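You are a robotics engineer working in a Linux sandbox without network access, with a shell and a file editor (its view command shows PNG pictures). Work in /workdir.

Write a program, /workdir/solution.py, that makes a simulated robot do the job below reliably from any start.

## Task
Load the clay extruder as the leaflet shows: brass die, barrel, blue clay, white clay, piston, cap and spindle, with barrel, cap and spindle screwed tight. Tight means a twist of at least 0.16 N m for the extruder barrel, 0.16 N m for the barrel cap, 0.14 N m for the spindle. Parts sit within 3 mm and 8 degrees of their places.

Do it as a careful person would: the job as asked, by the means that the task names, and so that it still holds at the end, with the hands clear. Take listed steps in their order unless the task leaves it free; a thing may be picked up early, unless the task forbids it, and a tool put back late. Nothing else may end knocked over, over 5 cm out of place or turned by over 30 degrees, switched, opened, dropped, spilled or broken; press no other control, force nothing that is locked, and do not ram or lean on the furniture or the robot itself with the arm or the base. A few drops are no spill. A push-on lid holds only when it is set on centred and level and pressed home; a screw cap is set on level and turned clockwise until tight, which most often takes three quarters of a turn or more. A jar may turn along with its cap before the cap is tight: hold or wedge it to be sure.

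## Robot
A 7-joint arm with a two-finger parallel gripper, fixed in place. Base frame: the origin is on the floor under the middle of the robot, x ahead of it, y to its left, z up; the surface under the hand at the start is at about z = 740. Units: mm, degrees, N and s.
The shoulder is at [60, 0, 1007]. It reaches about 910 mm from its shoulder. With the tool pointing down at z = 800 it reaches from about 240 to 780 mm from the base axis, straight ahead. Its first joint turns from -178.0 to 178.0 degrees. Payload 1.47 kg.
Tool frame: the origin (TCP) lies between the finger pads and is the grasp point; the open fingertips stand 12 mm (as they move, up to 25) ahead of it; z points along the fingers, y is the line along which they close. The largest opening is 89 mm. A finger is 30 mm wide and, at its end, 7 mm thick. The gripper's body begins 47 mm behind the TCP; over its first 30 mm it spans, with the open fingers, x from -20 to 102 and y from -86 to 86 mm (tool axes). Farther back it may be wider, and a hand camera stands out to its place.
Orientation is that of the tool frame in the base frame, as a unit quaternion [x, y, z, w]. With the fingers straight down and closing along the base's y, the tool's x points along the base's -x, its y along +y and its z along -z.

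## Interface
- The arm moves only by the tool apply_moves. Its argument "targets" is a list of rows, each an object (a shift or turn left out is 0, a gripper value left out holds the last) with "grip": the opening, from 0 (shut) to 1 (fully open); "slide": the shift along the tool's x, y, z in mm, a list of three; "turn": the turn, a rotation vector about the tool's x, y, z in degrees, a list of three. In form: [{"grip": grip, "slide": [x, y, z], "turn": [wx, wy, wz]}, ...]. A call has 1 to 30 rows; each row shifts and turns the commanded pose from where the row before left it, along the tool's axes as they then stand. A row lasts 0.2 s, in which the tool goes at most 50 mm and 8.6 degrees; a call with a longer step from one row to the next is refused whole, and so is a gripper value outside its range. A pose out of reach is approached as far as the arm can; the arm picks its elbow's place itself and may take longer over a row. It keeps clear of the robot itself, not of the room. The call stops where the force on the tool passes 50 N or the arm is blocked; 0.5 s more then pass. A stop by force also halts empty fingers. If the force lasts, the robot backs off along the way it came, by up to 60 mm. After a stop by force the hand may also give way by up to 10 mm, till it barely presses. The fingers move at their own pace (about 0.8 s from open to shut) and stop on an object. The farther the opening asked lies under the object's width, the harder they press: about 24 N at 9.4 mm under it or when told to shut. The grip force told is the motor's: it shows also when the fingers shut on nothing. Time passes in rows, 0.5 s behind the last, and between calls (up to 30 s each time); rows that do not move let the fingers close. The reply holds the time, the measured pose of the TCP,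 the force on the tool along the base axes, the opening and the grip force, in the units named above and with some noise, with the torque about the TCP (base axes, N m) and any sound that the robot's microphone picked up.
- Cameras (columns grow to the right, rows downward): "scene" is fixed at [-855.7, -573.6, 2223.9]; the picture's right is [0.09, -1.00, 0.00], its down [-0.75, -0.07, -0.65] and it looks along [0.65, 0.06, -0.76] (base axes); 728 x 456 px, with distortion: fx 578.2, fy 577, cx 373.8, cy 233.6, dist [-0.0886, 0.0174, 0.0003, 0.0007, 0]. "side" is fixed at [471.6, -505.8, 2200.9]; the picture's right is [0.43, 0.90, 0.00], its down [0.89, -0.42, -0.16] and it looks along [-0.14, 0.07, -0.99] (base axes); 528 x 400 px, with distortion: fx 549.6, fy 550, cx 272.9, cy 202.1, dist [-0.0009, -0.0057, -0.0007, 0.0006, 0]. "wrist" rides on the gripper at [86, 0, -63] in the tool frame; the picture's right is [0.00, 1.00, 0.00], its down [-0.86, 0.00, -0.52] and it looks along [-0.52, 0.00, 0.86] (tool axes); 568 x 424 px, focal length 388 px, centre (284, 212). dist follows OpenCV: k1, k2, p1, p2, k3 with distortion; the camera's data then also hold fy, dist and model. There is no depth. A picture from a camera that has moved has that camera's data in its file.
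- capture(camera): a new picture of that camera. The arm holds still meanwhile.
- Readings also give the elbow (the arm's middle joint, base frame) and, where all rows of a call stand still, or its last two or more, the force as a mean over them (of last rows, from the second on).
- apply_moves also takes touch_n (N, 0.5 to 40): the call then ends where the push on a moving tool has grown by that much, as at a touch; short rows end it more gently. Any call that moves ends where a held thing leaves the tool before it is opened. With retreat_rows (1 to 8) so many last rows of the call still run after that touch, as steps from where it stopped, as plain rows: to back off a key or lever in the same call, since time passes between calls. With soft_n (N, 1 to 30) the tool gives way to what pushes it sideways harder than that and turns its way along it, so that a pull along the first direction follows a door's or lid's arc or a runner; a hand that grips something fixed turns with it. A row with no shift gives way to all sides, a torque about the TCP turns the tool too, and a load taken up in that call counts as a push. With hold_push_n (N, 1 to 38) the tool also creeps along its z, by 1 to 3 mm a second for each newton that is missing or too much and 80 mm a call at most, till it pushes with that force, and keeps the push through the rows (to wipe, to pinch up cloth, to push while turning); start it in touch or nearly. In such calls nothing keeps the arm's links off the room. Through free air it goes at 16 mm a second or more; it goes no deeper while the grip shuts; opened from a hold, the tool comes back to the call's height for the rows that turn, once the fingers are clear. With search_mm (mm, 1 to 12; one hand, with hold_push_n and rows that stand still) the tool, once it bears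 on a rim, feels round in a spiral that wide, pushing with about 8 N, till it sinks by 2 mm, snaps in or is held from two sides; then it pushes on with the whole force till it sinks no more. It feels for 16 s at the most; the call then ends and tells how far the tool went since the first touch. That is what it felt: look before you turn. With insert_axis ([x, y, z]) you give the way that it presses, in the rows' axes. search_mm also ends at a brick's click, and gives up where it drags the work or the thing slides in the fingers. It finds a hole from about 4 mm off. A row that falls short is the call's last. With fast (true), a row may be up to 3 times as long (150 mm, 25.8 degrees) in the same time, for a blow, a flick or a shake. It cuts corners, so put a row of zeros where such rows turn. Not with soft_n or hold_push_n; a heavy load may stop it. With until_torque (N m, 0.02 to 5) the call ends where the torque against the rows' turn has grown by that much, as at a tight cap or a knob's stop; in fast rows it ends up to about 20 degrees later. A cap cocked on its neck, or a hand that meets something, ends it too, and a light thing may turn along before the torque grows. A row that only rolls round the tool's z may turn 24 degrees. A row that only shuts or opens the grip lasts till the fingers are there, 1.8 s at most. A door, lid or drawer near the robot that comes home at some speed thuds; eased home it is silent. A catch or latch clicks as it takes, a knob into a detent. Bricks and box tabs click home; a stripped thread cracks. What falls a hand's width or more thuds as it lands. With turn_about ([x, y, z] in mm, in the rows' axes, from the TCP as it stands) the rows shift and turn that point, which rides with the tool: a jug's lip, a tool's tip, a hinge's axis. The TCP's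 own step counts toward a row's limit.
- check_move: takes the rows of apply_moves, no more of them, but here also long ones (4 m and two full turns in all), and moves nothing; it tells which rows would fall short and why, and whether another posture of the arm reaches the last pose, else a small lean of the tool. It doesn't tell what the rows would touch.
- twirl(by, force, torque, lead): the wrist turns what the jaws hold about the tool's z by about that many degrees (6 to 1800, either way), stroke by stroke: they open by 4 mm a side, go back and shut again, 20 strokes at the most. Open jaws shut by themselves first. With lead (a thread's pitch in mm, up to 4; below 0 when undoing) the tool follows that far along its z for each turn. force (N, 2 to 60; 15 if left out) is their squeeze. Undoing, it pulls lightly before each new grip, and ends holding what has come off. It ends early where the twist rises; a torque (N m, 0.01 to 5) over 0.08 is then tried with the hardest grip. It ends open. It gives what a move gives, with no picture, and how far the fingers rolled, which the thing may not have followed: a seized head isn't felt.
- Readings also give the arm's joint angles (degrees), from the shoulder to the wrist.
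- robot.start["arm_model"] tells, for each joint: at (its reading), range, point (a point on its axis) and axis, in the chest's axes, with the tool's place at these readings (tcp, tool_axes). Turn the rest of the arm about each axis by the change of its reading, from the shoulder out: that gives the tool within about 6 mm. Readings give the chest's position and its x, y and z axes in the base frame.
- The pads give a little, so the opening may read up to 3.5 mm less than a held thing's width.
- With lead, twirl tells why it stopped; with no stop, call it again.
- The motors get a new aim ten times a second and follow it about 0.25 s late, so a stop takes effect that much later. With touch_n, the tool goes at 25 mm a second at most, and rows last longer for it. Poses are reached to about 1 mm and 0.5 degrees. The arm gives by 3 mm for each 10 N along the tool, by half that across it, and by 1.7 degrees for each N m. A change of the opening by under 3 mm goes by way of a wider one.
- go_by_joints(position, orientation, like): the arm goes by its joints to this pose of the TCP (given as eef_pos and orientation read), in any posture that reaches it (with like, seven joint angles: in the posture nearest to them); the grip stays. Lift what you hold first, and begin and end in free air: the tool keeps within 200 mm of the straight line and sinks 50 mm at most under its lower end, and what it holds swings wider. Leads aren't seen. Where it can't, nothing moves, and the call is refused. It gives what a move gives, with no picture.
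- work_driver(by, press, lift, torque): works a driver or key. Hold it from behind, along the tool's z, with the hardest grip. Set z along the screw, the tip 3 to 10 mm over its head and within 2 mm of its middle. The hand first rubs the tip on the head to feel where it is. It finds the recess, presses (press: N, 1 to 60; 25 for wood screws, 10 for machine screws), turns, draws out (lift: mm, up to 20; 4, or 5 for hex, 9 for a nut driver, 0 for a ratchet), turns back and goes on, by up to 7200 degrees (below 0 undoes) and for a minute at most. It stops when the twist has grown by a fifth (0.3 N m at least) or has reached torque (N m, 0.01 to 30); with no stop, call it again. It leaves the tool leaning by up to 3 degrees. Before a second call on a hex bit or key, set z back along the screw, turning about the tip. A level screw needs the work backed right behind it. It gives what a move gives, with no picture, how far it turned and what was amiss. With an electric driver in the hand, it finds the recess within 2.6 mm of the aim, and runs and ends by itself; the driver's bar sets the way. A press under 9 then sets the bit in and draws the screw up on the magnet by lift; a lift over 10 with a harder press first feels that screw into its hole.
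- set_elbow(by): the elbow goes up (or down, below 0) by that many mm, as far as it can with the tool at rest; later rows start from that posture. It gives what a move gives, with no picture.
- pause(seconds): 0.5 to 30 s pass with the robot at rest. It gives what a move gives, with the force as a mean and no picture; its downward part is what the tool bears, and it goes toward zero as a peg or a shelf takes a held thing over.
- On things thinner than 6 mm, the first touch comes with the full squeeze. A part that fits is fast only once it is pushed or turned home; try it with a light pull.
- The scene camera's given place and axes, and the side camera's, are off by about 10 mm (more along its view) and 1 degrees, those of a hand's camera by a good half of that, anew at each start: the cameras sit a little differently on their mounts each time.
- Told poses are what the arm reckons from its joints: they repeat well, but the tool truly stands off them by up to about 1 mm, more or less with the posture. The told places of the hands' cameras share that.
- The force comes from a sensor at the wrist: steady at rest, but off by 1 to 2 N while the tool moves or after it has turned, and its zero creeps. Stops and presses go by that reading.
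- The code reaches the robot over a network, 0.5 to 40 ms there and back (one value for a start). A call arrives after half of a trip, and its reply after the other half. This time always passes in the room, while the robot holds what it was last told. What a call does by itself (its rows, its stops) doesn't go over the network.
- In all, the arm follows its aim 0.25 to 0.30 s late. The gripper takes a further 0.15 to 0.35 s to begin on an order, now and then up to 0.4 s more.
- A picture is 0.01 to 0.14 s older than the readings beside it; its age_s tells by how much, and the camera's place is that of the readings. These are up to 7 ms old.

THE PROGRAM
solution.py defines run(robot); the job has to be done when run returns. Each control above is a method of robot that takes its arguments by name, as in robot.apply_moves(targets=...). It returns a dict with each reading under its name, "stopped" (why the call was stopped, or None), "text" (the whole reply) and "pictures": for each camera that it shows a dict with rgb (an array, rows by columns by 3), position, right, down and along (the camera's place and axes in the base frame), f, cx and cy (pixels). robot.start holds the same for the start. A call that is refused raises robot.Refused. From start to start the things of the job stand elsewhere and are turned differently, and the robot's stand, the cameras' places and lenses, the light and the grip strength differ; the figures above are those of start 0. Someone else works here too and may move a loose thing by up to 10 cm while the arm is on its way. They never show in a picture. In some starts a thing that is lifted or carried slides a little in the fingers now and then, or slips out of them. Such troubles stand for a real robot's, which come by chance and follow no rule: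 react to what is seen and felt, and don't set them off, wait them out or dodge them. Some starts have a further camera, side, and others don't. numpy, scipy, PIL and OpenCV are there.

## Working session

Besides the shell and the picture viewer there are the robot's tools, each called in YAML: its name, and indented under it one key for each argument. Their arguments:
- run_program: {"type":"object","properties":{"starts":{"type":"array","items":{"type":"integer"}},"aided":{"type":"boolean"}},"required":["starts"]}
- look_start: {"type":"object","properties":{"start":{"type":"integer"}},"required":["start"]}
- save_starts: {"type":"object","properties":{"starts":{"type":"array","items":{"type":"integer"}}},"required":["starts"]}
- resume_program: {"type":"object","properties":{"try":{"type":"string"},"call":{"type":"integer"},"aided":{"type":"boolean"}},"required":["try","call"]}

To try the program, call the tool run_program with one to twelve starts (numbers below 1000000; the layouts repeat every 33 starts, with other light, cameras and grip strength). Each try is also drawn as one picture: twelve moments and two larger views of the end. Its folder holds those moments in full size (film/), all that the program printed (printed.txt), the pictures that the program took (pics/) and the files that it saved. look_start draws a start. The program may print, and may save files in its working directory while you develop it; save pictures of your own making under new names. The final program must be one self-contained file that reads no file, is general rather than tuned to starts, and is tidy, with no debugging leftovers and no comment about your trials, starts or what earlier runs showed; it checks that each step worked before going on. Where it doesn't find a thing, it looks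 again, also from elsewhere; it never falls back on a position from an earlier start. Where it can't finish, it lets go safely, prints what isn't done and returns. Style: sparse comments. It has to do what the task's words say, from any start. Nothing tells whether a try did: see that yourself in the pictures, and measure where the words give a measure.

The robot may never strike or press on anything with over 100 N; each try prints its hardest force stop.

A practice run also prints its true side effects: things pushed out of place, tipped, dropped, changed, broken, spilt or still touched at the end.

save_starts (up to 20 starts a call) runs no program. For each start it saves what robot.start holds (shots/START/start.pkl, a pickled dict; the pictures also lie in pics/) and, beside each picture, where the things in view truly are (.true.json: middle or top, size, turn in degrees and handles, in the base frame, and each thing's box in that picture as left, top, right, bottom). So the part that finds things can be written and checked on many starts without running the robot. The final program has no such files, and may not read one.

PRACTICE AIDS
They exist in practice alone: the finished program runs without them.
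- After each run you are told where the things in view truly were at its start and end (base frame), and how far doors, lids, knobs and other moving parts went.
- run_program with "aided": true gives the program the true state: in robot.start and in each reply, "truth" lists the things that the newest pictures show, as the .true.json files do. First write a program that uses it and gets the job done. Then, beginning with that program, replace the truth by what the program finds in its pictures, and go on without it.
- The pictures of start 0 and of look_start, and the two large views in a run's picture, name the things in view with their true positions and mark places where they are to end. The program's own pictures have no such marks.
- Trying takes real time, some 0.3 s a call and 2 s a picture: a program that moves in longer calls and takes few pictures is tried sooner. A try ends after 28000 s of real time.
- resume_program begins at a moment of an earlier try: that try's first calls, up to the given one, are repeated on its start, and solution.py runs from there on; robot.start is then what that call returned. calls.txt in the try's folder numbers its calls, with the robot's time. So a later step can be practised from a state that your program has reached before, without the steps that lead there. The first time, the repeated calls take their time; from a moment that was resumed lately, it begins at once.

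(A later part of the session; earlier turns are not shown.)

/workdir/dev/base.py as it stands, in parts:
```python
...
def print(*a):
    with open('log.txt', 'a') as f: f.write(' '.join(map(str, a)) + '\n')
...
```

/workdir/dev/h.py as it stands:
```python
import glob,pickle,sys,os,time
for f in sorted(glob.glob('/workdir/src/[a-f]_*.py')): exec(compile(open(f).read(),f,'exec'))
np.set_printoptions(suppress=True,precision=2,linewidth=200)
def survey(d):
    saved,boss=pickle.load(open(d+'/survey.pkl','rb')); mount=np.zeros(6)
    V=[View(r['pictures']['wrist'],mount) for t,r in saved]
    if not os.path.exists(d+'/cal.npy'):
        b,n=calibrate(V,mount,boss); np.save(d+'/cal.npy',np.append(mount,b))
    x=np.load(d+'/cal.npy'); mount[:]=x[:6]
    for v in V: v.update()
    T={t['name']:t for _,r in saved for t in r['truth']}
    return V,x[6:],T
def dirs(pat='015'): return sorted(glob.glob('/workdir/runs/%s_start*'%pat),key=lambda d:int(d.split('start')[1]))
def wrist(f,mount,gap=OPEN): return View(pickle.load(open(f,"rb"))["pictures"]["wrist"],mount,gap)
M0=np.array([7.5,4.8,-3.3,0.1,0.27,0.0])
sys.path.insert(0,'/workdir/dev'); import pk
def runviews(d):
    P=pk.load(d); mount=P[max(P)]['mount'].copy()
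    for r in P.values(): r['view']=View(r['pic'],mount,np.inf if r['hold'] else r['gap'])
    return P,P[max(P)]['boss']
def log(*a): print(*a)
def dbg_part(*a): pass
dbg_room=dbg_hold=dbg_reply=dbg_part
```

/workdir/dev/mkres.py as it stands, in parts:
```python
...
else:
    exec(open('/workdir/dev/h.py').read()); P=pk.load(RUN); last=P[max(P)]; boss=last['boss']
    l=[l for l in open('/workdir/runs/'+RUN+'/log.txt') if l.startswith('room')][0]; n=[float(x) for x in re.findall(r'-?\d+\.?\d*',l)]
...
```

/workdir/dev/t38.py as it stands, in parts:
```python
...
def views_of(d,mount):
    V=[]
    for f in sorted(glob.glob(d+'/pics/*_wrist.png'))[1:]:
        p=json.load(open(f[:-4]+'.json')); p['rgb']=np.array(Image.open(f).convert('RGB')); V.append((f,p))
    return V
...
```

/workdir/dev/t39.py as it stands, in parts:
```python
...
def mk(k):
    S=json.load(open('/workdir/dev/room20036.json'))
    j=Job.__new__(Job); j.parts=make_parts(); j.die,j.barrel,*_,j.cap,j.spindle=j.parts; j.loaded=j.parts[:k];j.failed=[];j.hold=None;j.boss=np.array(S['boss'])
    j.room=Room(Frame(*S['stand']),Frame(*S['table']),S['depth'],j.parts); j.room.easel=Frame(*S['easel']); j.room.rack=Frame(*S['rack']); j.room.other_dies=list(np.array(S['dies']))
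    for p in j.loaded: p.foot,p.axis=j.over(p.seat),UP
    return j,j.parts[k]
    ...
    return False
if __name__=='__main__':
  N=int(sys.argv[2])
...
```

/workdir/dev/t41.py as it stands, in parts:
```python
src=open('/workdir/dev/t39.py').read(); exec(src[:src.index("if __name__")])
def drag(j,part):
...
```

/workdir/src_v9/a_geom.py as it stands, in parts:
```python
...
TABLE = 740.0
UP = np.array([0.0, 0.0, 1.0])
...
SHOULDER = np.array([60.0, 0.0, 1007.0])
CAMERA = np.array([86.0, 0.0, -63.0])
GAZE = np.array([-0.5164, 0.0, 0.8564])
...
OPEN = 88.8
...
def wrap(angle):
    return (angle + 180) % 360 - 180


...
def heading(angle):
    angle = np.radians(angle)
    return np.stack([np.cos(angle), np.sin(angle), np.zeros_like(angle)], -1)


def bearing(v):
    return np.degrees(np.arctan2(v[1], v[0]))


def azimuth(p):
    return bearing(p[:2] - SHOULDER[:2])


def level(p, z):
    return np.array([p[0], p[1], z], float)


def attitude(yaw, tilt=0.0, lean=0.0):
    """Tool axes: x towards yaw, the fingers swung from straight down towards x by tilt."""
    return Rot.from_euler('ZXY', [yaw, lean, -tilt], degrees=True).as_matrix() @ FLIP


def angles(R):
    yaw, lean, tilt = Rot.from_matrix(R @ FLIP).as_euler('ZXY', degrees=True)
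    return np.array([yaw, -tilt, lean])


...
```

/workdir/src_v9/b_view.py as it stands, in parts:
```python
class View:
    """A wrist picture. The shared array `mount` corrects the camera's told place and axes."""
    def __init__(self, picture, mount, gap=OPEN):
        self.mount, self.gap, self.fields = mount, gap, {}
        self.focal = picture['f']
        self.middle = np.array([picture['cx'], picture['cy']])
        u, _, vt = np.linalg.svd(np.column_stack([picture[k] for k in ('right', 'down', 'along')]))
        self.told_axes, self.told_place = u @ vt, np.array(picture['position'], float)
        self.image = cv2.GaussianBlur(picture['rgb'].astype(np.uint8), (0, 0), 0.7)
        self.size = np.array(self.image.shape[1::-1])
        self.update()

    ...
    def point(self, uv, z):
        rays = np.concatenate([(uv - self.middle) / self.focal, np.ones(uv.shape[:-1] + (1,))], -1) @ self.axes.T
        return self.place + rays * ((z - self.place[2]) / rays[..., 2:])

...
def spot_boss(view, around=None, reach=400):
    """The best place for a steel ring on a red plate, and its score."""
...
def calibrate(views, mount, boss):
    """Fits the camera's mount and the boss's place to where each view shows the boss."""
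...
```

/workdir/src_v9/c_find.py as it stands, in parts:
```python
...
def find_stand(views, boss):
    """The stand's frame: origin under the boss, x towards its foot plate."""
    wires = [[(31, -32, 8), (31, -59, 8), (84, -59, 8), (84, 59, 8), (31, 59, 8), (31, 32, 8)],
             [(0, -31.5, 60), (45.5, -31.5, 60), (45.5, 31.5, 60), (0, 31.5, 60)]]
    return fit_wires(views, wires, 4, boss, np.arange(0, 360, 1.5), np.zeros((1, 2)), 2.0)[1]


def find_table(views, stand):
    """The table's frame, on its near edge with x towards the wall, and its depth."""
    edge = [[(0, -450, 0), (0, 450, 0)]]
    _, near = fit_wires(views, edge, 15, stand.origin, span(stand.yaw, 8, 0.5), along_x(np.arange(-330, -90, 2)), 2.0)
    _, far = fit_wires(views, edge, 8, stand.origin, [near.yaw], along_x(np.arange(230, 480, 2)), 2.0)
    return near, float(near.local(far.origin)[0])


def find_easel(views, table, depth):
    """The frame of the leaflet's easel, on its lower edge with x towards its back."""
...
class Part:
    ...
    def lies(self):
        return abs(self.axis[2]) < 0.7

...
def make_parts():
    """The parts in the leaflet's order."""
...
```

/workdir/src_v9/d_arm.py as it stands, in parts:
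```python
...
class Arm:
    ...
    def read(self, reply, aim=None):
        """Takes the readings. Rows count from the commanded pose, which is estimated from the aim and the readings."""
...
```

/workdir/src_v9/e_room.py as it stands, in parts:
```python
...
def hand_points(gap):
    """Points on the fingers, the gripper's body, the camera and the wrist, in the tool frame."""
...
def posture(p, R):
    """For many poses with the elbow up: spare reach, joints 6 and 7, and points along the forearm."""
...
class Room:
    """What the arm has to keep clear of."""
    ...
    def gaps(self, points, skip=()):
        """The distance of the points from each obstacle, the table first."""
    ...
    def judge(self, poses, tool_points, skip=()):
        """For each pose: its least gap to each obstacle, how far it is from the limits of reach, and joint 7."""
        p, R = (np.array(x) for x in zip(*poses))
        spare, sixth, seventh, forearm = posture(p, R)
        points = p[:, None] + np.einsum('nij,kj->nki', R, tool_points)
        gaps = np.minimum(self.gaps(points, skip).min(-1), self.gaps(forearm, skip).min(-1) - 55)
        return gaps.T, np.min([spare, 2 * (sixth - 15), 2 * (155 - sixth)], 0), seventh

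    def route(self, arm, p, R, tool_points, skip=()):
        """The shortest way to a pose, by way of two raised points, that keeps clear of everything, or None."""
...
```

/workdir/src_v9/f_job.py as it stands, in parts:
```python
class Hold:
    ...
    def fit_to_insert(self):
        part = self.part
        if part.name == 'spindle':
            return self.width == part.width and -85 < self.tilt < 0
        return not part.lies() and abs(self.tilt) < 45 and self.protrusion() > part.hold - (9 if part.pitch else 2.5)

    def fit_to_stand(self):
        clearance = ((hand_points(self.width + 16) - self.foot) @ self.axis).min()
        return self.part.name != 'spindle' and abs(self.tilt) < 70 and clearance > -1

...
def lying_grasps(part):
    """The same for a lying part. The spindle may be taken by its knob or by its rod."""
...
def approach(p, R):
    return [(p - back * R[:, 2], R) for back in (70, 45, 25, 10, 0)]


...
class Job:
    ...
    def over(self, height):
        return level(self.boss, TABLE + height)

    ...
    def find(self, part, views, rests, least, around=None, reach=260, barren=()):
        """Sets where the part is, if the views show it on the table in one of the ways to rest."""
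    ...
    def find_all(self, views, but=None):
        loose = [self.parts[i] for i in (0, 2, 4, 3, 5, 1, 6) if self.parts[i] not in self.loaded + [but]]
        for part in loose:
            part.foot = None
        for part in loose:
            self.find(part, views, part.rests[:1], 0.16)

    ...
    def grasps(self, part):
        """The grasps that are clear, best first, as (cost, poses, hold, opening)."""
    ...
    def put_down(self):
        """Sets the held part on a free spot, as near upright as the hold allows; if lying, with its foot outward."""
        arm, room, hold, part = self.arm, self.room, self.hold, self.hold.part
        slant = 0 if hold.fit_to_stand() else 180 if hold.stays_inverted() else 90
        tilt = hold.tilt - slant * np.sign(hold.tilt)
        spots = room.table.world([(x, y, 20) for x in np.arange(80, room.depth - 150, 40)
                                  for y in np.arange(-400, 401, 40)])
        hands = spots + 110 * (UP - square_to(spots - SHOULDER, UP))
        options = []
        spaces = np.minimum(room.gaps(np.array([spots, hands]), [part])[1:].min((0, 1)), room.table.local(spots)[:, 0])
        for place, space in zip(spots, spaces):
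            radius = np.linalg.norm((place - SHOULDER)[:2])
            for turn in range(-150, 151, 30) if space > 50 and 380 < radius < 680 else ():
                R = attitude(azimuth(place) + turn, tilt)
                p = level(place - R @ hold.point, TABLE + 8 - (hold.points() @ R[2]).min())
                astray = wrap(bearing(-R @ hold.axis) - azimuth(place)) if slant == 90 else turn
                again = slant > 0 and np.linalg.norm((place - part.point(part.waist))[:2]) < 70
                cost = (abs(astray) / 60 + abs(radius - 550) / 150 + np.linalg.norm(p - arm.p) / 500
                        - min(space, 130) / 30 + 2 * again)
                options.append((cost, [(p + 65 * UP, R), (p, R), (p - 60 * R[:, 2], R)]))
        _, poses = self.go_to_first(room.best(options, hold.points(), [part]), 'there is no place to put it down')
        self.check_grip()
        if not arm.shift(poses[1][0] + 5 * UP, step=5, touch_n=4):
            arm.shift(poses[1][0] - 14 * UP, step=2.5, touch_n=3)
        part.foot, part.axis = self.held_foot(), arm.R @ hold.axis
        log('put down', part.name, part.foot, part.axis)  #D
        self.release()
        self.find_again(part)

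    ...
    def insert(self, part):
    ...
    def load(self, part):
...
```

View /tmp/s30005.png

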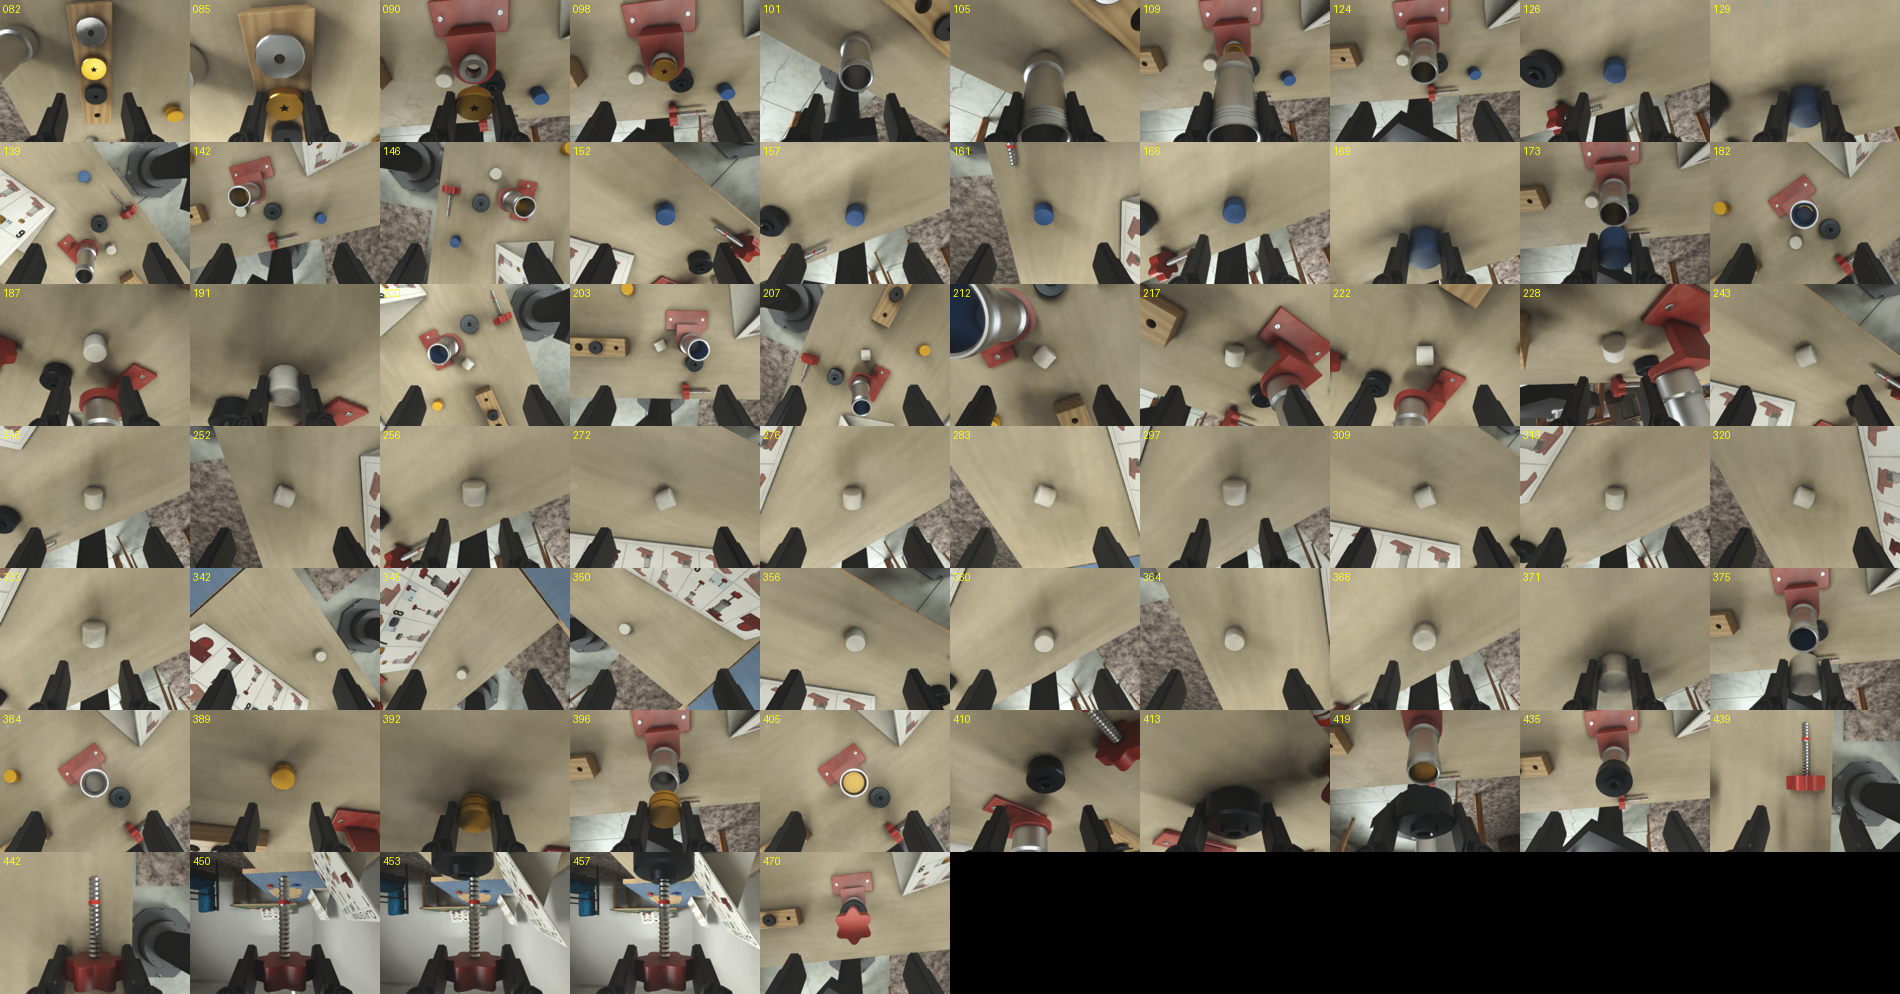

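View /tmp/s30017.png

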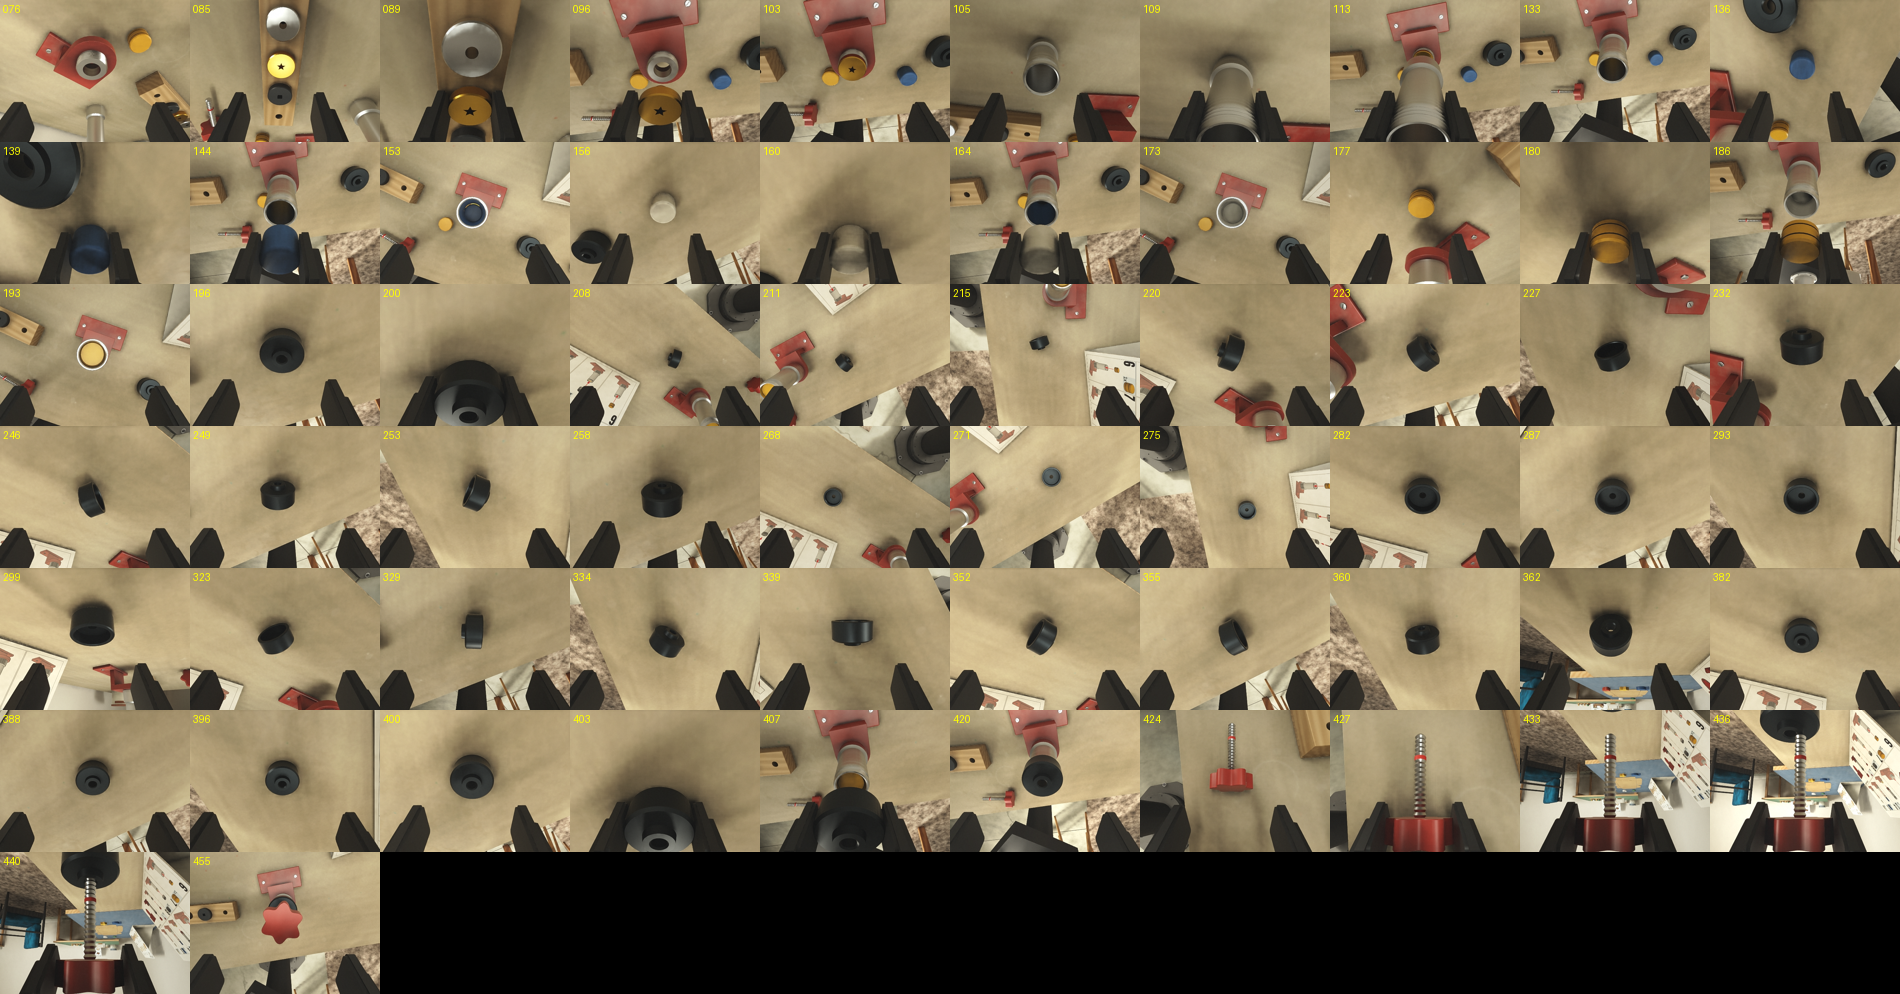

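```bash
cd /workdir; cat > dev/t42.py <<'E'
exec(open('/workdir/dev/h.py').read())
import json
from PIL import Image
def log(*a): pass
d='/workdir/runs/047_start30005'; mount=np.zeros(6); P={}
for f in sorted(glob.glob(d+'/pics/*_wrist.png'))[1:]:
    p=json.load(open(f[:-4]+'.json')); p['rgb']=np.array(Image.open(f).convert('RGB')); P[int(f[-13:-10])]=p
V=[View(p,mount,OPEN) for p in list(P.values())[:23]]
for k in range(4):
    boss,s=spot_boss(V[k])
    if s>0.6: break
V=V[k:]
boss,n=calibrate(V[:5],mount,boss); stand=find_stand(V[:5],boss); table,depth=find_table(V[5:16],stand); easel=find_easel(V[5:16],table,depth)
j=Job.__new__(Job); j.parts=make_parts(); j.die,j.barrel,*_,j.cap,j.spindle=j.parts; j.loaded=[];j.failed=[];j.hold=None;j.boss=boss
j.room=Room(stand,table,depth,j.parts); j.room.easel=easel; j.find_all(V[:16])
j.boss,n=calibrate(V[:5]+V[16:21],mount,boss)
j.loaded=j.parts[:3]
for p in j.loaded: p.foot,p.axis=j.over(p.seat),UP
w=j.parts[3]; out=[]
for ns,g in (((212,217,222),228),((243,248,252),256),((272,276,283),297),((309,313,320),333)):
    vs=[View(P[n],mount,OPEN) for n in ns]; p=P[ns[1]]; a=np.array(p['along']); c=np.array(p['position']); c=c+a*(755-c[2])/a[2]
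    j.find(w,vs,w.rests,0.13,c,40); a=np.array(P[g]['along'])
    print(g,w.point(14),'r %.0f'%np.linalg.norm((w.foot-SHOULDER)[:2]),'axis-az %.0f'%wrap(bearing(w.axis)-azimuth(w.foot)),w.lies(),'camera tilt %.0f'%np.degrees(np.arccos(-a[2])),[(round(float(o[0]),1),angles(o[1][0][1]).round().tolist(),round(o[2].tilt),o[2].fit_to_stand()) for o in islice(j.grasps(w),2)])
    out.append((w.foot,w.axis))
    for hold,cost,(R,) in lying_grasps(w):
        if hold.fit_to_stand() and abs(angles(R)[2])<11:
            p=w.foot-R@hold.foot; gaps,ease,sev=j.room.judge(approach(p,R)+[(p+30*UP,R)],hand_points(39),[w]); sp,six,_,_=posture(np.array([p-70*R[:,2],p]),np.array([R,R]))
            print('     ',angles(R).round(),'gaps',gaps.min(0)[:3].round(),gaps.min().round(),'ease %.0f'%ease.min(),'spare',sp.round(),'j6',six.round(),'j7',sev.round()[[0,-2]])
pickle.dump(dict(boss=j.boss,stand=(stand.origin,stand.yaw),table=(table.origin,table.yaw),depth=depth,easel=(easel.origin,easel.yaw),w=out,feet=[(p.foot,p.axis) for p in j.parts]),open('/tmp/r30005.pkl','wb'))
E
time python3 dev/t42.py
```

```text
228 [413.89 384.98 755.7 ] r 536 axis-az -156 True camera tilt 62 [(19.4, [72.0, -30.0, -10.0], -120, np.False_), (20.0, [72.0, -30.0, -10.0], -120, np.False_)]
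      [72. 60.  0.] gaps [  6. 347.  33.] -3.0 ease 55 spare [ 64. 118.] j6 [46. 45.] j7 [-161. -165.]
      [72. 60. 10.] gaps [  2. 343.  30.] -14.0 ease 61 spare [ 77. 125.] j6 [49. 48.] j7 [-147. -151.]
      [ 72.  60. -10.] gaps [  2. 349.  35.] 0.0 ease 52 spare [ 52. 110.] j6 [45. 45.] j7 [-177.  180.]
      [-108.  -30.    0.] gaps [  5. 345.  25.] -19.0 ease -6 spare [116. 185.] j6 [14. 12.] j7 [85. 51.]
      [-108.  -30.   10.] gaps [  1. 345.  28.] -6.0 ease -14 spare [182. 195.] j6 [12.  8.] j7 [  1. -15.]
      [-108.  -30.  -10.] gaps [  1. 344.  23.] -12.0 ease 15 spare [130. 164.] j6 [27. 22.] j7 [95. 84.]
256 [538.78 119.74 755.7 ] r 508 axis-az 179 True camera tilt 31 [(13.7, [13.0, -0.0, 0.0], -90, np.False_), (14.4, [13.0, -30.0, 0.0], -120, np.False_)]
      [13. 60.  0.] gaps [  6. 445. 171.] 6.0 ease 11 spare [11. 75.] j6 [42. 45.] j7 [179. 180.]
      [13. 60. 10.] gaps [  2. 447. 178.] 2.0 ease 10 spare [10. 74.] j6 [44. 46.] j7 [-164. -166.]
      [ 13.  60. -10.] gaps [  2. 437. 161.] 2.0 ease 11 spare [11. 74.] j6 [44. 46.] j7 [163. 165.]
      [-167.  -30.    0.] gaps [  5. 443. 162.] 5.0 ease -18 spare [169. 196.] j6 [13.  6.] j7 [-2. -0.]
      [-167.  -30.   10.] gaps [  1. 442. 148.] 1.0 ease -11 spare [126. 179.] j6 [11. 10.] j7 [-67. -41.]
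      [-167.  -30.  -10.] gaps [  1. 443. 176.] 1.0 ease -12 spare [133. 182.] j6 [11.  9.] j7 [61. 37.]
297 [681.81  36.57 755.7 ] r 637 axis-az 179 True camera tilt 31 [(9.6, [3.0, 60.0, -10.0], -30, np.True_), (9.8, [3.0, 60.0, 10.0], -30, np.True_)]
      [ 3. 60.  0.] gaps [  6. 398. 229.] 6.0 ease 26 spare [140. 203.] j6 [33. 32.] j7 [179. 179.]
      [ 3. 60. 10.] gaps [  2. 402. 239.] 2.0 ease 29 spare [138. 201.] j6 [35. 33.] j7 [-163. -163.]
      [  3.  60. -10.] gaps [  2. 384. 219.] 2.0 ease 29 spare [139. 202.] j6 [35. 33.] j7 [161. 162.]
      [-177.  -30.    0.] gaps [  5. 394. 243.] 5.0 ease -17 spare [188.  88.] j6 [ 7. 21.] j7 [-128.   -6.]
      [-177.  -30.   10.] gaps [  1. 387. 230.] 1.0 ease -7 spare [204. 138.] j6 [12. 13.] j7 [-110.  -77.]
      [-177.  -30.  -10.] gaps [  1. 399. 248.] 1.0 ease -7 spare [203. 133.] j6 [11. 14.] j7 [105.  73.]
333 [625.12  89.37 755.7 ] r 586 axis-az 179 True camera tilt 31 [(9.8, [8.0, 60.0, -10.0], -30, np.True_), (10.1, [8.0, 60.0, 10.0], -30, np.True_)]
      [ 8. 60.  0.] gaps [  6. 404. 175.] 6.0 ease 36 spare [ 89. 152.] j6 [37. 37.] j7 [179. 179.]
      [ 8. 60. 10.] gaps [  2. 406. 184.] 2.0 ease 39 spare [ 88. 151.] j6 [39. 38.] j7 [-164. -165.]
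      [  8.  60. -10.] gaps [  2. 392. 170.] 2.0 ease 39 spare [ 89. 152.] j6 [39. 39.] j7 [162. 163.]
      [-172.  -30.    0.] gaps [  5. 402. 181.] 5.0 ease -2 spare [170. 138.] j6 [18. 14.] j7 [-16.  -2.]
      [-172.  -30.   10.] gaps [  1. 397. 170.] 1.0 ease -7 spare [180. 167.] j6 [12. 12.] j7 [-87. -55.]
      [-172.  -30.  -10.] gaps [  1. 402. 195.] 1.0 ease -6 spare [191. 161.] j6 [12. 12.] j7 [79. 50.]
real	0m35.947s
user	0m35.093s
sys	0m0.864s
```

```bash
cd /workdir; cat > dev/t43.py <<'E'
src=open('/workdir/dev/t39.py').read(); exec(src[:src.index("if __name__")])
class A:
    def __init__(s,p,R):
        s.p,s.R=p,R; s.j7=float(posture(p[None],R[None])[2][0])
    def joint(s,n): return s.j7
    angles=Arm.angles
for k in map(int,sys.argv[1].split(',')):
    j,part=mk(k); j.room.easel=None; j.room.rack=None; slope,z=[r for r in part.rests if abs(r[0])<10][0]; print(part.name)
    for r in (460,550,640):
        row=[]
        for astray in (0,15,30,45,60,75,90,120):
            az=15; place=level(SHOULDER+r*heading(az),TABLE+z); part.axis=-np.cos(np.radians(slope))*heading(az+astray)+np.sin(np.radians(slope))*UP; part.foot=level(place-part.waist*part.axis,TABLE+z)
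            R=attitude(az+115,15); arm=A(place-210*R@GAZE-R@CAMERA,R); res='   --  '
            for i,g in enumerate(islice(j.grasps(part),4)):
                if j.room.route(arm,*g[1][0],hand_points(OPEN)) is None: continue
                good=g[2].fit_to_insert() if part.name=='spindle' else g[2].fit_to_stand()
                res='%4.1f%s%d '%(g[0],'+' if good else 'x',i); break
            row.append(res)
        print('  r',r,' '.join(row),flush=True)
E
export OMP_NUM_THREADS=1 OPENBLAS_NUM_THREADS=1; (timeout 110 python3 dev/t43.py 2,5,0 > /tmp/a.txt 2>&1 &  timeout 110 python3 dev/t43.py 1,4,6 > /tmp/b.txt 2>&1; wait); echo "astray   0      15      30      45      60      75      90     120"; cat /tmp/a.txt /tmp/b.txt
```

```text
astray   0      15      30      45      60      75      90     120
blue clay
  r 460 13.8x0  10.8+0   8.9+0   7.4+0   6.8+0   6.6+0   6.4+0   6.3+0 
  r 550 10.1+0   8.9+0   7.2+0   6.7+0   6.5+0   6.4+0   6.4+0   6.4+0 
  r 640  9.6+0   7.6+0   6.5+0   6.3+0   6.3+0   6.3+0   6.5+0   9.8+0 
cap
  r 460 10.5+0   8.8+0   7.1+0   6.4+0   5.9+0   5.6+0   5.5+0   5.4+0 
  r 550  8.2+0   7.1+0   6.3+0   5.8+0   5.7+0   5.6+0   5.5+0   5.5+0 
  r 640  7.8+0   6.7+0   5.7+0   5.5+0   5.5+0   5.5+0   5.6+0   7.8+0 
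brass die
  r 460 13.6x0  10.1+1   8.2+0   7.0+0   6.4+0   6.2+0   6.0+0   5.9+0 
  r 550  9.4+0   8.3+0   6.9+0   6.3+0   6.1+0   6.1+0   6.0+0   6.0+0 
  r 640  9.0+0   7.2+0   6.2+0   6.0+0   5.9+0   5.9+0   6.1+0   8.9+0 
barrel
  r 460 10.0+0   8.0+0   6.5+0   5.8+0   5.6+0   5.7+0   5.6+0   5.5+0 
  r 550  8.4+0   7.3+0   6.4+0   5.9+0   5.6+0   5.6+0   5.6+0   5.6+0 
  r 640  8.0+0   6.8+0   5.8+0   5.6+0   5.6+0   5.6+0   5.7+0   7.9+0 
piston
  r 460 13.8x0  10.7+0   8.8+0   7.3+0   6.8+0   6.5+0   6.4+0   6.2+0 
  r 550 10.0+0   8.8+0   7.2+0   6.6+0   6.4+0   6.4+0   6.3+0   6.3+0 
  r 640  9.6+0   7.6+0   6.5+0   6.3+0   6.2+0   6.2+0   6.4+0   9.8+0 
spindle
  r 460 13.6+0  12.7+2  10.3+0  10.1+0  10.0+0  10.1+0  10.2+0  10.5+0 
  r 550 12.0+0  11.8+0  10.5+0  10.0+0   9.9+0   9.9+0  10.0+0  10.4+0 
  r 640 10.8+0  10.7+0  10.6+0  10.0+0   9.9+0   9.9+0  10.3+0  11.0+0 
```

```bash
cd /workdir; python3 - <<'E'
import sys; sys.path.insert(0,'/workdir/dev'); from ed import ed
ed('f_job.py','''as near upright as the hold allows; if lying, with its foot outward."""''','''as near upright as the hold allows; if lying, turned to suit the wrist."""''',
'''                astray = wrap(bearing(-R @ hold.axis) - azimuth(place)) if slant == 90 else turn
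''','''                astray = 2 * (abs(wrap(bearing(-R @ hold.axis) - azimuth(place))) - 65) if slant == 90 else turn
''')
E
dev/mk.sh final && cp solution.py final_048.py && rm -rf src_v10 && cp -r src src_v10; awk 'length>120{print FILENAME": "FNR" long "length}' solution.py; diff final_047.py solution.py; python3 -c "print([s%33 for s in (40029,40031,40033,40036,40037,40038,40042,40047,40049,40050,40057,40060)])"
```

```text
1596 solution.py
1325c1325
<         """Sets the held part on a free spot, as near upright as the hold allows; if lying, with its foot outward."""
---
>         """Sets the held part on a free spot, as near upright as the hold allows; if lying, turned to suit the wrist."""
1339c1339
<                 astray = wrap(bearing(-R @ hold.axis) - azimuth(place)) if slant == 90 else turn
---
>                 astray = 2 * (abs(wrap(bearing(-R @ hold.axis) - azimuth(place))) - 65) if slant == 90 else turn
[0, 2, 4, 7, 8, 9, 13, 18, 20, 21, 28, 31]
```

run_program:
  starts: [40029,40031,40033,40036,40037,40038,40042,40047,40049,40050,40057,40060]

```text
start 40029: the program ran to its end; ended at 625 s after 213 calls; force stops 0; side effects: none; picture: runs/048_start40029/film.png
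truly, at the start (base frame, mm): brass die middle [545.0, -170.0, 774.0], turned -123.0 degrees; blue clay slug middle [147.0, -578.0, 753.0], turned 19.0 degrees; white clay slug middle [264.0, -420.0, 753.0], turned 57.0 degrees; piston middle [652.0, -251.0, 751.0], turned -67.0 degrees; extruder barrel middle [538.0, -466.0, 792.0], turned -28.0 degrees; barrel cap middle [295.0, -258.0, 755.0], turned -50.0 degrees; spindle middle [361.0, -171.0, 763.0], turned 138.0 degrees; black die middle [518.0, -212.0, 774.0], turned -123.0 degrees; die rack middle [532.0, -191.0, 758.0], turned -123.0 degrees; steel die middle [573.0, -128.0, 774.0], turned -123.0 degrees
truly, at the end (base frame, mm): brass die middle [308.0, -372.0, 812.0], turned 130.0 degrees; blue clay slug middle [307.0, -372.0, 837.0], turned 76.0 degrees; white clay slug middle [308.0, -372.0, 864.0], turned 153.0 degrees; piston middle [308.0, -372.0, 889.0], turned -101.0 degrees; extruder barrel middle [308.0, -371.0, 853.0], turned -40.0 degrees; barrel cap middle [308.0, -371.0, 906.0], turned -165.0 degrees; spindle middle [307.0, -371.0, 945.0], turned -82.0 degrees; black die middle [518.0, -212.0, 774.0], turned -123.0 degrees

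start 40031: the program ran to its end; ended at 1225 s after 497 calls; force stops 0; side effects: ext cap on the floor; picture: runs/048_start40031/film.png
truly, at the start (base frame, mm): brass die middle [531.0, -321.0, 774.0], turned -106.0 degrees; blue clay slug middle [291.0, -228.0, 753.0], turned -96.0 degrees; white clay slug middle [247.0, -362.0, 753.0], turned -155.0 degrees; piston middle [371.0, -309.0, 751.0], turned 151.0 degrees; extruder barrel middle [423.0, -191.0, 792.0], turned 53.0 degrees; barrel cap middle [231.0, -442.0, 755.0], turned 144.0 degrees; spindle middle [308.0, -490.0, 763.0], turned -41.0 degrees; leaflet middle [236.0, -765.0, 873.0], turned -134.0 degrees
truly, at the end (base frame, mm): brass die middle [308.0, -372.0, 812.0], turned -58.0 degrees; blue clay slug middle [308.0, -372.0, 837.0], turned -122.0 degrees; white clay slug middle [308.0, -372.0, 864.0], turned -26.0 degrees; piston middle [308.0, -372.0, 889.0], turned 7.0 degrees; extruder barrel middle [308.0, -371.0, 853.0], turned 25.0 degrees; barrel cap middle [-129.0, -732.0, 26.0], turned -19.0 degrees; spindle middle [308.0, -490.0, 763.0], turned -41.0 degrees; steel die middle [545.0, -273.0, 774.0], turned -106.0 degrees
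Not done: cap, spindle. Stopped at the cap: it is not to be seen

start 40033: the program ran to its end; ended at 626 s after 208 calls; force stops 0; side effects: none; picture: runs/048_start40033/film.png
truly, at the start (base frame, mm): brass die middle [413.0, 655.0, 774.0], turned -35.0 degrees; blue clay slug middle [565.0, 57.0, 753.0], turned 157.0 degrees; white clay slug middle [589.0, 491.0, 753.0], turned 7.0 degrees; piston middle [377.0, 538.0, 751.0], turned -147.0 degrees; extruder barrel middle [494.0, 261.0, 792.0], turned 129.0 degrees; barrel cap middle [397.0, 359.0, 755.0], turned 145.0 degrees; spindle middle [234.0, 564.0, 763.0], turned -134.0 degrees; black die middle [454.0, 626.0, 774.0], turned -35.0 degrees; die rack middle [433.0, 641.0, 758.0], turned -35.0 degrees; steel die middle [372.0, 684.0, 774.0], turned -35.0 degrees
truly, at the end (base frame, mm): brass die middle [478.0, 344.0, 812.0], turned 72.0 degrees; blue clay slug middle [478.0, 343.0, 837.0], turned -163.0 degrees; white clay slug middle [476.0, 343.0, 864.0], turned 28.0 degrees; piston middle [477.0, 342.0, 889.0], turned -174.0 degrees; extruder barrel middle [477.0, 343.0, 853.0], turned 97.0 degrees; barrel cap middle [477.0, 343.0, 906.0], turned 55.0 degrees; spindle middle [477.0, 343.0, 945.0], turned 178.0 degrees

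start 40036: the program ran to its end; ended at 631 s after 233 calls; force stops 0; side effects: none; picture: runs/048_start40036/film.png
truly, at the start (base frame, mm): brass die middle [340.0, 528.0, 774.0], turned -70.0 degrees; blue clay slug middle [562.0, 279.0, 753.0], turned -47.0 degrees; white clay slug middle [579.0, 177.0, 753.0], turned -10.0 degrees; piston middle [316.0, 377.0, 751.0], turned 53.0 degrees; extruder barrel middle [450.0, 302.0, 792.0], turned 52.0 degrees; barrel cap middle [625.0, 83.0, 755.0], turned -75.0 degrees; spindle middle [223.0, 471.0, 763.0], turned -138.0 degrees
truly, at the end (base frame, mm): brass die middle [478.0, 415.0, 812.0], turned -137.0 degrees; blue clay slug middle [478.0, 413.0, 837.0], turned -40.0 degrees; white clay slug middle [478.0, 413.0, 864.0], turned 17.0 degrees; piston middle [478.0, 413.0, 889.0], turned 39.0 degrees; extruder barrel middle [477.0, 414.0, 853.0], turned 60.0 degrees; barrel cap middle [477.0, 414.0, 906.0], turned -35.0 degrees; spindle middle [478.0, 413.0, 945.0], turned 53.0 degrees; black die middle [356.0, 480.0, 774.0], turned -70.0 degrees; die rack middle [348.0, 504.0, 758.0], turned -70.0 degrees; steel die middle [323.0, 575.0, 774.0], turned -70.0 degrees

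start 40037: the program ran to its end; ended at 645 s after 234 calls; force stops 0; side effects: none; picture: runs/048_start40037/film.png
truly, at the start (base frame, mm): brass die middle [249.0, 545.0, 774.0], turned -46.0 degrees; blue clay slug middle [490.0, 176.0, 753.0], turned -152.0 degrees; white clay slug middle [403.0, 354.0, 753.0], turned -36.0 degrees; piston middle [459.0, 556.0, 751.0], turned -7.0 degrees; extruder barrel middle [148.0, 491.0, 792.0], turned -152.0 degrees; barrel cap middle [449.0, 275.0, 755.0], turned 78.0 degrees; spindle middle [393.0, 203.0, 763.0], turned -134.0 degrees; steel die middle [214.0, 581.0, 774.0], turned -46.0 degrees; black die middle [284.0, 509.0, 774.0], turned -46.0 degrees; die rack middle [266.0, 527.0, 758.0], turned -46.0 degrees
truly, at the end (base frame, mm): brass die middle [478.0, 344.0, 812.0], turned -148.0 degrees; blue clay slug middle [476.0, 344.0, 837.0], turned -127.0 degrees; white clay slug middle [476.0, 343.0, 864.0], turned -167.0 degrees; piston middle [478.0, 343.0, 889.0], turned -15.0 degrees; extruder barrel middle [477.0, 343.0, 853.0], turned 168.0 degrees; barrel cap middle [477.0, 343.0, 906.0], turned -155.0 degrees; spindle middle [477.0, 343.0, 945.0], turned 19.0 degrees; black die middle [284.0, 509.0, 774.0], turned -46.0 degrees; die rack middle [266.0, 527.0, 758.0], turned -46.0 degrees

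start 40038: the program ran to its end; ended at 640 s after 227 calls; force stops 0; side effects: none; picture: runs/048_start40038/film.png
truly, at the start (base frame, mm): brass die middle [325.0, 534.0, 774.0], turned -48.0 degrees; blue clay slug middle [741.0, 91.0, 753.0], turned -35.0 degrees; white clay slug middle [312.0, 425.0, 753.0], turned -95.0 degrees; piston middle [184.0, 512.0, 751.0], turned -11.0 degrees; extruder barrel middle [607.0, 164.0, 792.0], turned -144.0 degrees; barrel cap middle [527.0, 307.0, 755.0], turned 131.0 degrees; spindle middle [638.0, 292.0, 763.0], turned -33.0 degrees; steel die middle [292.0, 571.0, 774.0], turned -48.0 degrees; black die middle [359.0, 497.0, 774.0], turned -48.0 degrees; die rack middle [342.0, 515.0, 758.0], turned -48.0 degrees
truly, at the end (base frame, mm): brass die middle [513.0, 379.0, 812.0], turned -145.0 degrees; blue clay slug middle [514.0, 379.0, 837.0], turned -7.0 degrees; white clay slug middle [512.0, 380.0, 864.0], turned -107.0 degrees; piston middle [512.0, 378.0, 889.0], turned -41.0 degrees; extruder barrel middle [513.0, 378.0, 853.0], turned -125.0 degrees; barrel cap middle [513.0, 378.0, 906.0], turned 166.0 degrees; spindle middle [513.0, 379.0, 945.0], turned -169.0 degrees; black die middle [359.0, 497.0, 774.0], turned -48.0 degrees; die rack middle [342.0, 515.0, 758.0], turned -48.0 degrees; steel die middle [292.0, 571.0, 774.0], turned -48.0 degrees

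start 40042: the program ran to its end; ended at 713 s after 268 calls; force stops 0; side effects: none; picture: runs/048_start40042/film.png
truly, at the start (base frame, mm): brass die middle [577.0, -375.0, 774.0], turned -117.0 degrees; blue clay slug middle [363.0, -350.0, 753.0], turned -125.0 degrees; white clay slug middle [82.0, -540.0, 753.0], turned -40.0 degrees; piston middle [417.0, -311.0, 751.0], turned 21.0 degrees; extruder barrel middle [322.0, -457.0, 792.0], turned 47.0 degrees; barrel cap middle [222.0, -496.0, 755.0], turned -118.0 degrees; spindle middle [415.0, -511.0, 763.0], turned 16.0 degrees; black die middle [554.0, -419.0, 774.0], turned -117.0 degrees; die rack middle [565.0, -397.0, 758.0], turned -117.0 degrees
truly, at the end (base frame, mm): brass die middle [308.0, -513.0, 812.0], turned -95.0 degrees; blue clay slug middle [307.0, -514.0, 837.0], turned -102.0 degrees; white clay slug middle [309.0, -512.0, 864.0], turned -20.0 degrees; piston middle [308.0, -512.0, 889.0], turned -5.0 degrees; extruder barrel middle [308.0, -513.0, 853.0], turned 84.0 degrees; barrel cap middle [308.0, -513.0, 906.0], turned -27.0 degrees; spindle middle [308.0, -513.0, 945.0], turned 80.0 degrees; black die middle [554.0, -419.0, 774.0], turned -117.0 degrees

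start 40047: the program ran to its end; ended at 654 s after 230 calls; force stops 0; side effects: none; picture: runs/048_start40047/film.png
truly, at the start (base frame, mm): brass die middle [246.0, 436.0, 774.0], turned -56.0 degrees; blue clay slug middle [719.0, 120.0, 753.0], turned -55.0 degrees; white clay slug middle [585.0, 14.0, 753.0], turned 2.0 degrees; piston middle [245.0, 291.0, 751.0], turned 70.0 degrees; extruder barrel middle [561.0, 195.0, 792.0], turned -70.0 degrees; barrel cap middle [662.0, 179.0, 755.0], turned 47.0 degrees; spindle middle [379.0, 265.0, 763.0], turned 134.0 degrees; black die middle [273.0, 395.0, 774.0], turned -56.0 degrees; die rack middle [259.0, 416.0, 758.0], turned -56.0 degrees; steel die middle [218.0, 478.0, 774.0], turned -56.0 degrees
truly, at the end (base frame, mm): brass die middle [477.0, 273.0, 812.0], turned -150.0 degrees; blue clay slug middle [477.0, 273.0, 837.0], turned 3.0 degrees; white clay slug middle [478.0, 272.0, 864.0], turned 34.0 degrees; piston middle [477.0, 273.0, 889.0], turned 42.0 degrees; extruder barrel middle [477.0, 272.0, 853.0], turned -58.0 degrees; barrel cap middle [477.0, 272.0, 906.0], turned 101.0 degrees; spindle middle [477.0, 272.0, 945.0], turned 16.0 degrees; black die middle [273.0, 395.0, 774.0], turned -56.0 degrees; die rack middle [259.0, 416.0, 758.0], turned -56.0 degrees

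start 40049: the program ran to its end; ended at 638 s after 230 calls; force stops 0; side effects: none; picture: runs/048_start40049/film.png
truly, at the start (base frame, mm): brass die middle [329.0, 507.0, 774.0], turned -51.0 degrees; blue clay slug middle [526.0, 192.0, 753.0], turned -41.0 degrees; white clay slug middle [683.0, 70.0, 753.0], turned -100.0 degrees; piston middle [440.0, 312.0, 751.0], turned -110.0 degrees; extruder barrel middle [528.0, 525.0, 792.0], turned -82.0 degrees; barrel cap middle [597.0, 174.0, 755.0], turned -38.0 degrees; spindle middle [311.0, 331.0, 763.0], turned 34.0 degrees
truly, at the end (base frame, mm): brass die middle [512.0, 307.0, 812.0], turned -149.0 degrees; blue clay slug middle [512.0, 309.0, 837.0], turned 27.0 degrees; white clay slug middle [513.0, 307.0, 864.0], turned -65.0 degrees; piston middle [513.0, 307.0, 889.0], turned 114.0 degrees; extruder barrel middle [513.0, 308.0, 853.0], turned -96.0 degrees; barrel cap middle [513.0, 308.0, 906.0], turned -22.0 degrees; spindle middle [512.0, 308.0, 945.0], turned -147.0 degrees; black die middle [361.0, 468.0, 774.0], turned -51.0 degrees; die rack middle [345.0, 488.0, 758.0], turned -51.0 degrees

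start 40050: the program ran to its end; ended at 644 s after 235 calls; force stops 0; side effects: none; picture: runs/048_start40050/film.png
truly, at the start (base frame, mm): brass die middle [410.0, 752.0, 774.0], turned -57.0 degrees; blue clay slug middle [578.0, 194.0, 753.0], turned -116.0 degrees; white clay slug middle [383.0, 445.0, 753.0], turned 109.0 degrees; piston middle [445.0, 508.0, 751.0], turned -142.0 degrees; extruder barrel middle [540.0, 363.0, 792.0], turned 28.0 degrees; barrel cap middle [736.0, 151.0, 755.0], turned 39.0 degrees; spindle middle [266.0, 557.0, 763.0], turned -104.0 degrees
truly, at the end (base frame, mm): brass die middle [513.0, 450.0, 812.0], turned -47.0 degrees; blue clay slug middle [514.0, 449.0, 837.0], turned -87.0 degrees; white clay slug middle [511.0, 449.0, 864.0], turned 85.0 degrees; piston middle [512.0, 449.0, 889.0], turned 78.0 degrees; extruder barrel middle [513.0, 449.0, 853.0], turned 35.0 degrees; barrel cap middle [513.0, 449.0, 906.0], turned 69.0 degrees; spindle middle [512.0, 449.0, 945.0], turned -158.0 degrees

start 40057: the program ran to its end; ended at 658 s after 232 calls; force stops 0; side effects: none; picture: runs/048_start40057/film.png
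truly, at the start (base frame, mm): brass die middle [444.0, 571.0, 774.0], turned -43.0 degrees; blue clay slug middle [500.0, 166.0, 753.0], turned -165.0 degrees; white clay slug middle [704.0, 186.0, 753.0], turned 111.0 degrees; piston middle [421.0, 273.0, 751.0], turned -43.0 degrees; extruder barrel middle [579.0, 182.0, 792.0], turned 130.0 degrees; barrel cap middle [520.0, 265.0, 755.0], turned 7.0 degrees; spindle middle [368.0, 485.0, 763.0], turned 99.0 degrees; black die middle [481.0, 537.0, 774.0], turned -43.0 degrees; die rack middle [463.0, 554.0, 758.0], turned -43.0 degrees; steel die middle [408.0, 605.0, 774.0], turned -43.0 degrees; leaflet middle [831.0, 298.0, 873.0], turned -40.0 degrees
truly, at the end (base frame, mm): brass die middle [477.0, 343.0, 812.0], turned -140.0 degrees; blue clay slug middle [478.0, 342.0, 837.0], turned -154.0 degrees; white clay slug middle [478.0, 342.0, 864.0], turned 173.0 degrees; piston middle [477.0, 342.0, 889.0], turned 94.0 degrees; extruder barrel middle [477.0, 343.0, 853.0], turned 149.0 degrees; barrel cap middle [477.0, 343.0, 906.0], turned 142.0 degrees; spindle middle [477.0, 343.0, 945.0], turned -154.0 degrees; black die middle [481.0, 537.0, 774.0], turned -43.0 degrees; die rack middle [463.0, 554.0, 758.0], turned -43.0 degrees

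start 40060: the program ran to its end; ended at 729 s after 290 calls; force stops 0; side effects: none; picture: runs/048_start40060/film.png
truly, at the start (base frame, mm): brass die middle [345.0, 628.0, 774.0], turned -10.0 degrees; blue clay slug middle [607.0, 220.0, 753.0], turned -51.0 degrees; white clay slug middle [561.0, 505.0, 753.0], turned 168.0 degrees; piston middle [202.0, 582.0, 751.0], turned -44.0 degrees; extruder barrel middle [335.0, 399.0, 792.0], turned -30.0 degrees; barrel cap middle [492.0, 206.0, 755.0], turned 41.0 degrees; spindle middle [80.0, 569.0, 763.0], turned -159.0 degrees
truly, at the end (base frame, mm): brass die middle [407.0, 414.0, 812.0], turned 45.0 degrees; blue clay slug middle [407.0, 414.0, 837.0], turned 21.0 degrees; white clay slug middle [406.0, 413.0, 864.0], turned 173.0 degrees; piston middle [407.0, 414.0, 889.0], turned -76.0 degrees; extruder barrel middle [407.0, 414.0, 853.0], turned -5.0 degrees; barrel cap middle [407.0, 414.0, 906.0], turned 63.0 degrees; spindle middle [406.0, 414.0, 945.0], turned -134.0 degrees; black die middle [394.0, 620.0, 774.0], turned -10.0 degrees; steel die middle [296.0, 637.0, 774.0], turned -10.0 degrees; die rack middle [370.0, 624.0, 758.0], turned -10.0 degrees
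```

```bash
cd /workdir; for d in runs/048_*; do echo "$d printed=$(wc -c < $d/printed.txt) pics=$(ls $d/pics/*_wrist.png | wc -l)"; done
python3 - <<'E'
from PIL import Image, ImageDraw
import glob,os
def sheet(groups,name,C=10,W=190,H=142):
    fs=[f for g in groups for f in g]
    im=Image.new('RGB',(W*C,H*((len(fs)+C-1)//C)))
    for i,f in enumerate(fs):
        p=Image.open(f).convert('RGB').resize((W,H)); ImageDraw.Draw(p).text((3,3),f.split('start')[1][:5]+' '+os.path.basename(f)[:3],fill=(255,255,0)); im.paste(p,((i%C)*W,(i//C)*H))
    im.save(name)
g=lambda s:sorted(glob.glob(f'runs/048_start{s}/pics/*_wrist.png'))
sheet([g('40031')[22:82]],'/tmp/a.png')
sheet([g('40042')[22:],g('40060')[22:]],'/tmp/b.png')
E
```

```text
runs/048_start40029 printed=0 pics=52
runs/048_start40031 printed=65 pics=146
runs/048_start40033 printed=0 pics=52
runs/048_start40036 printed=0 pics=54
runs/048_start40037 printed=0 pics=56
runs/048_start40038 printed=0 pics=53
runs/048_start40042 printed=0 pics=63
runs/048_start40047 printed=0 pics=56
runs/048_start40049 printed=0 pics=52
runs/048_start40050 printed=0 pics=54
runs/048_start40057 printed=0 pics=52
runs/048_start40060 printed=0 pics=67
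```

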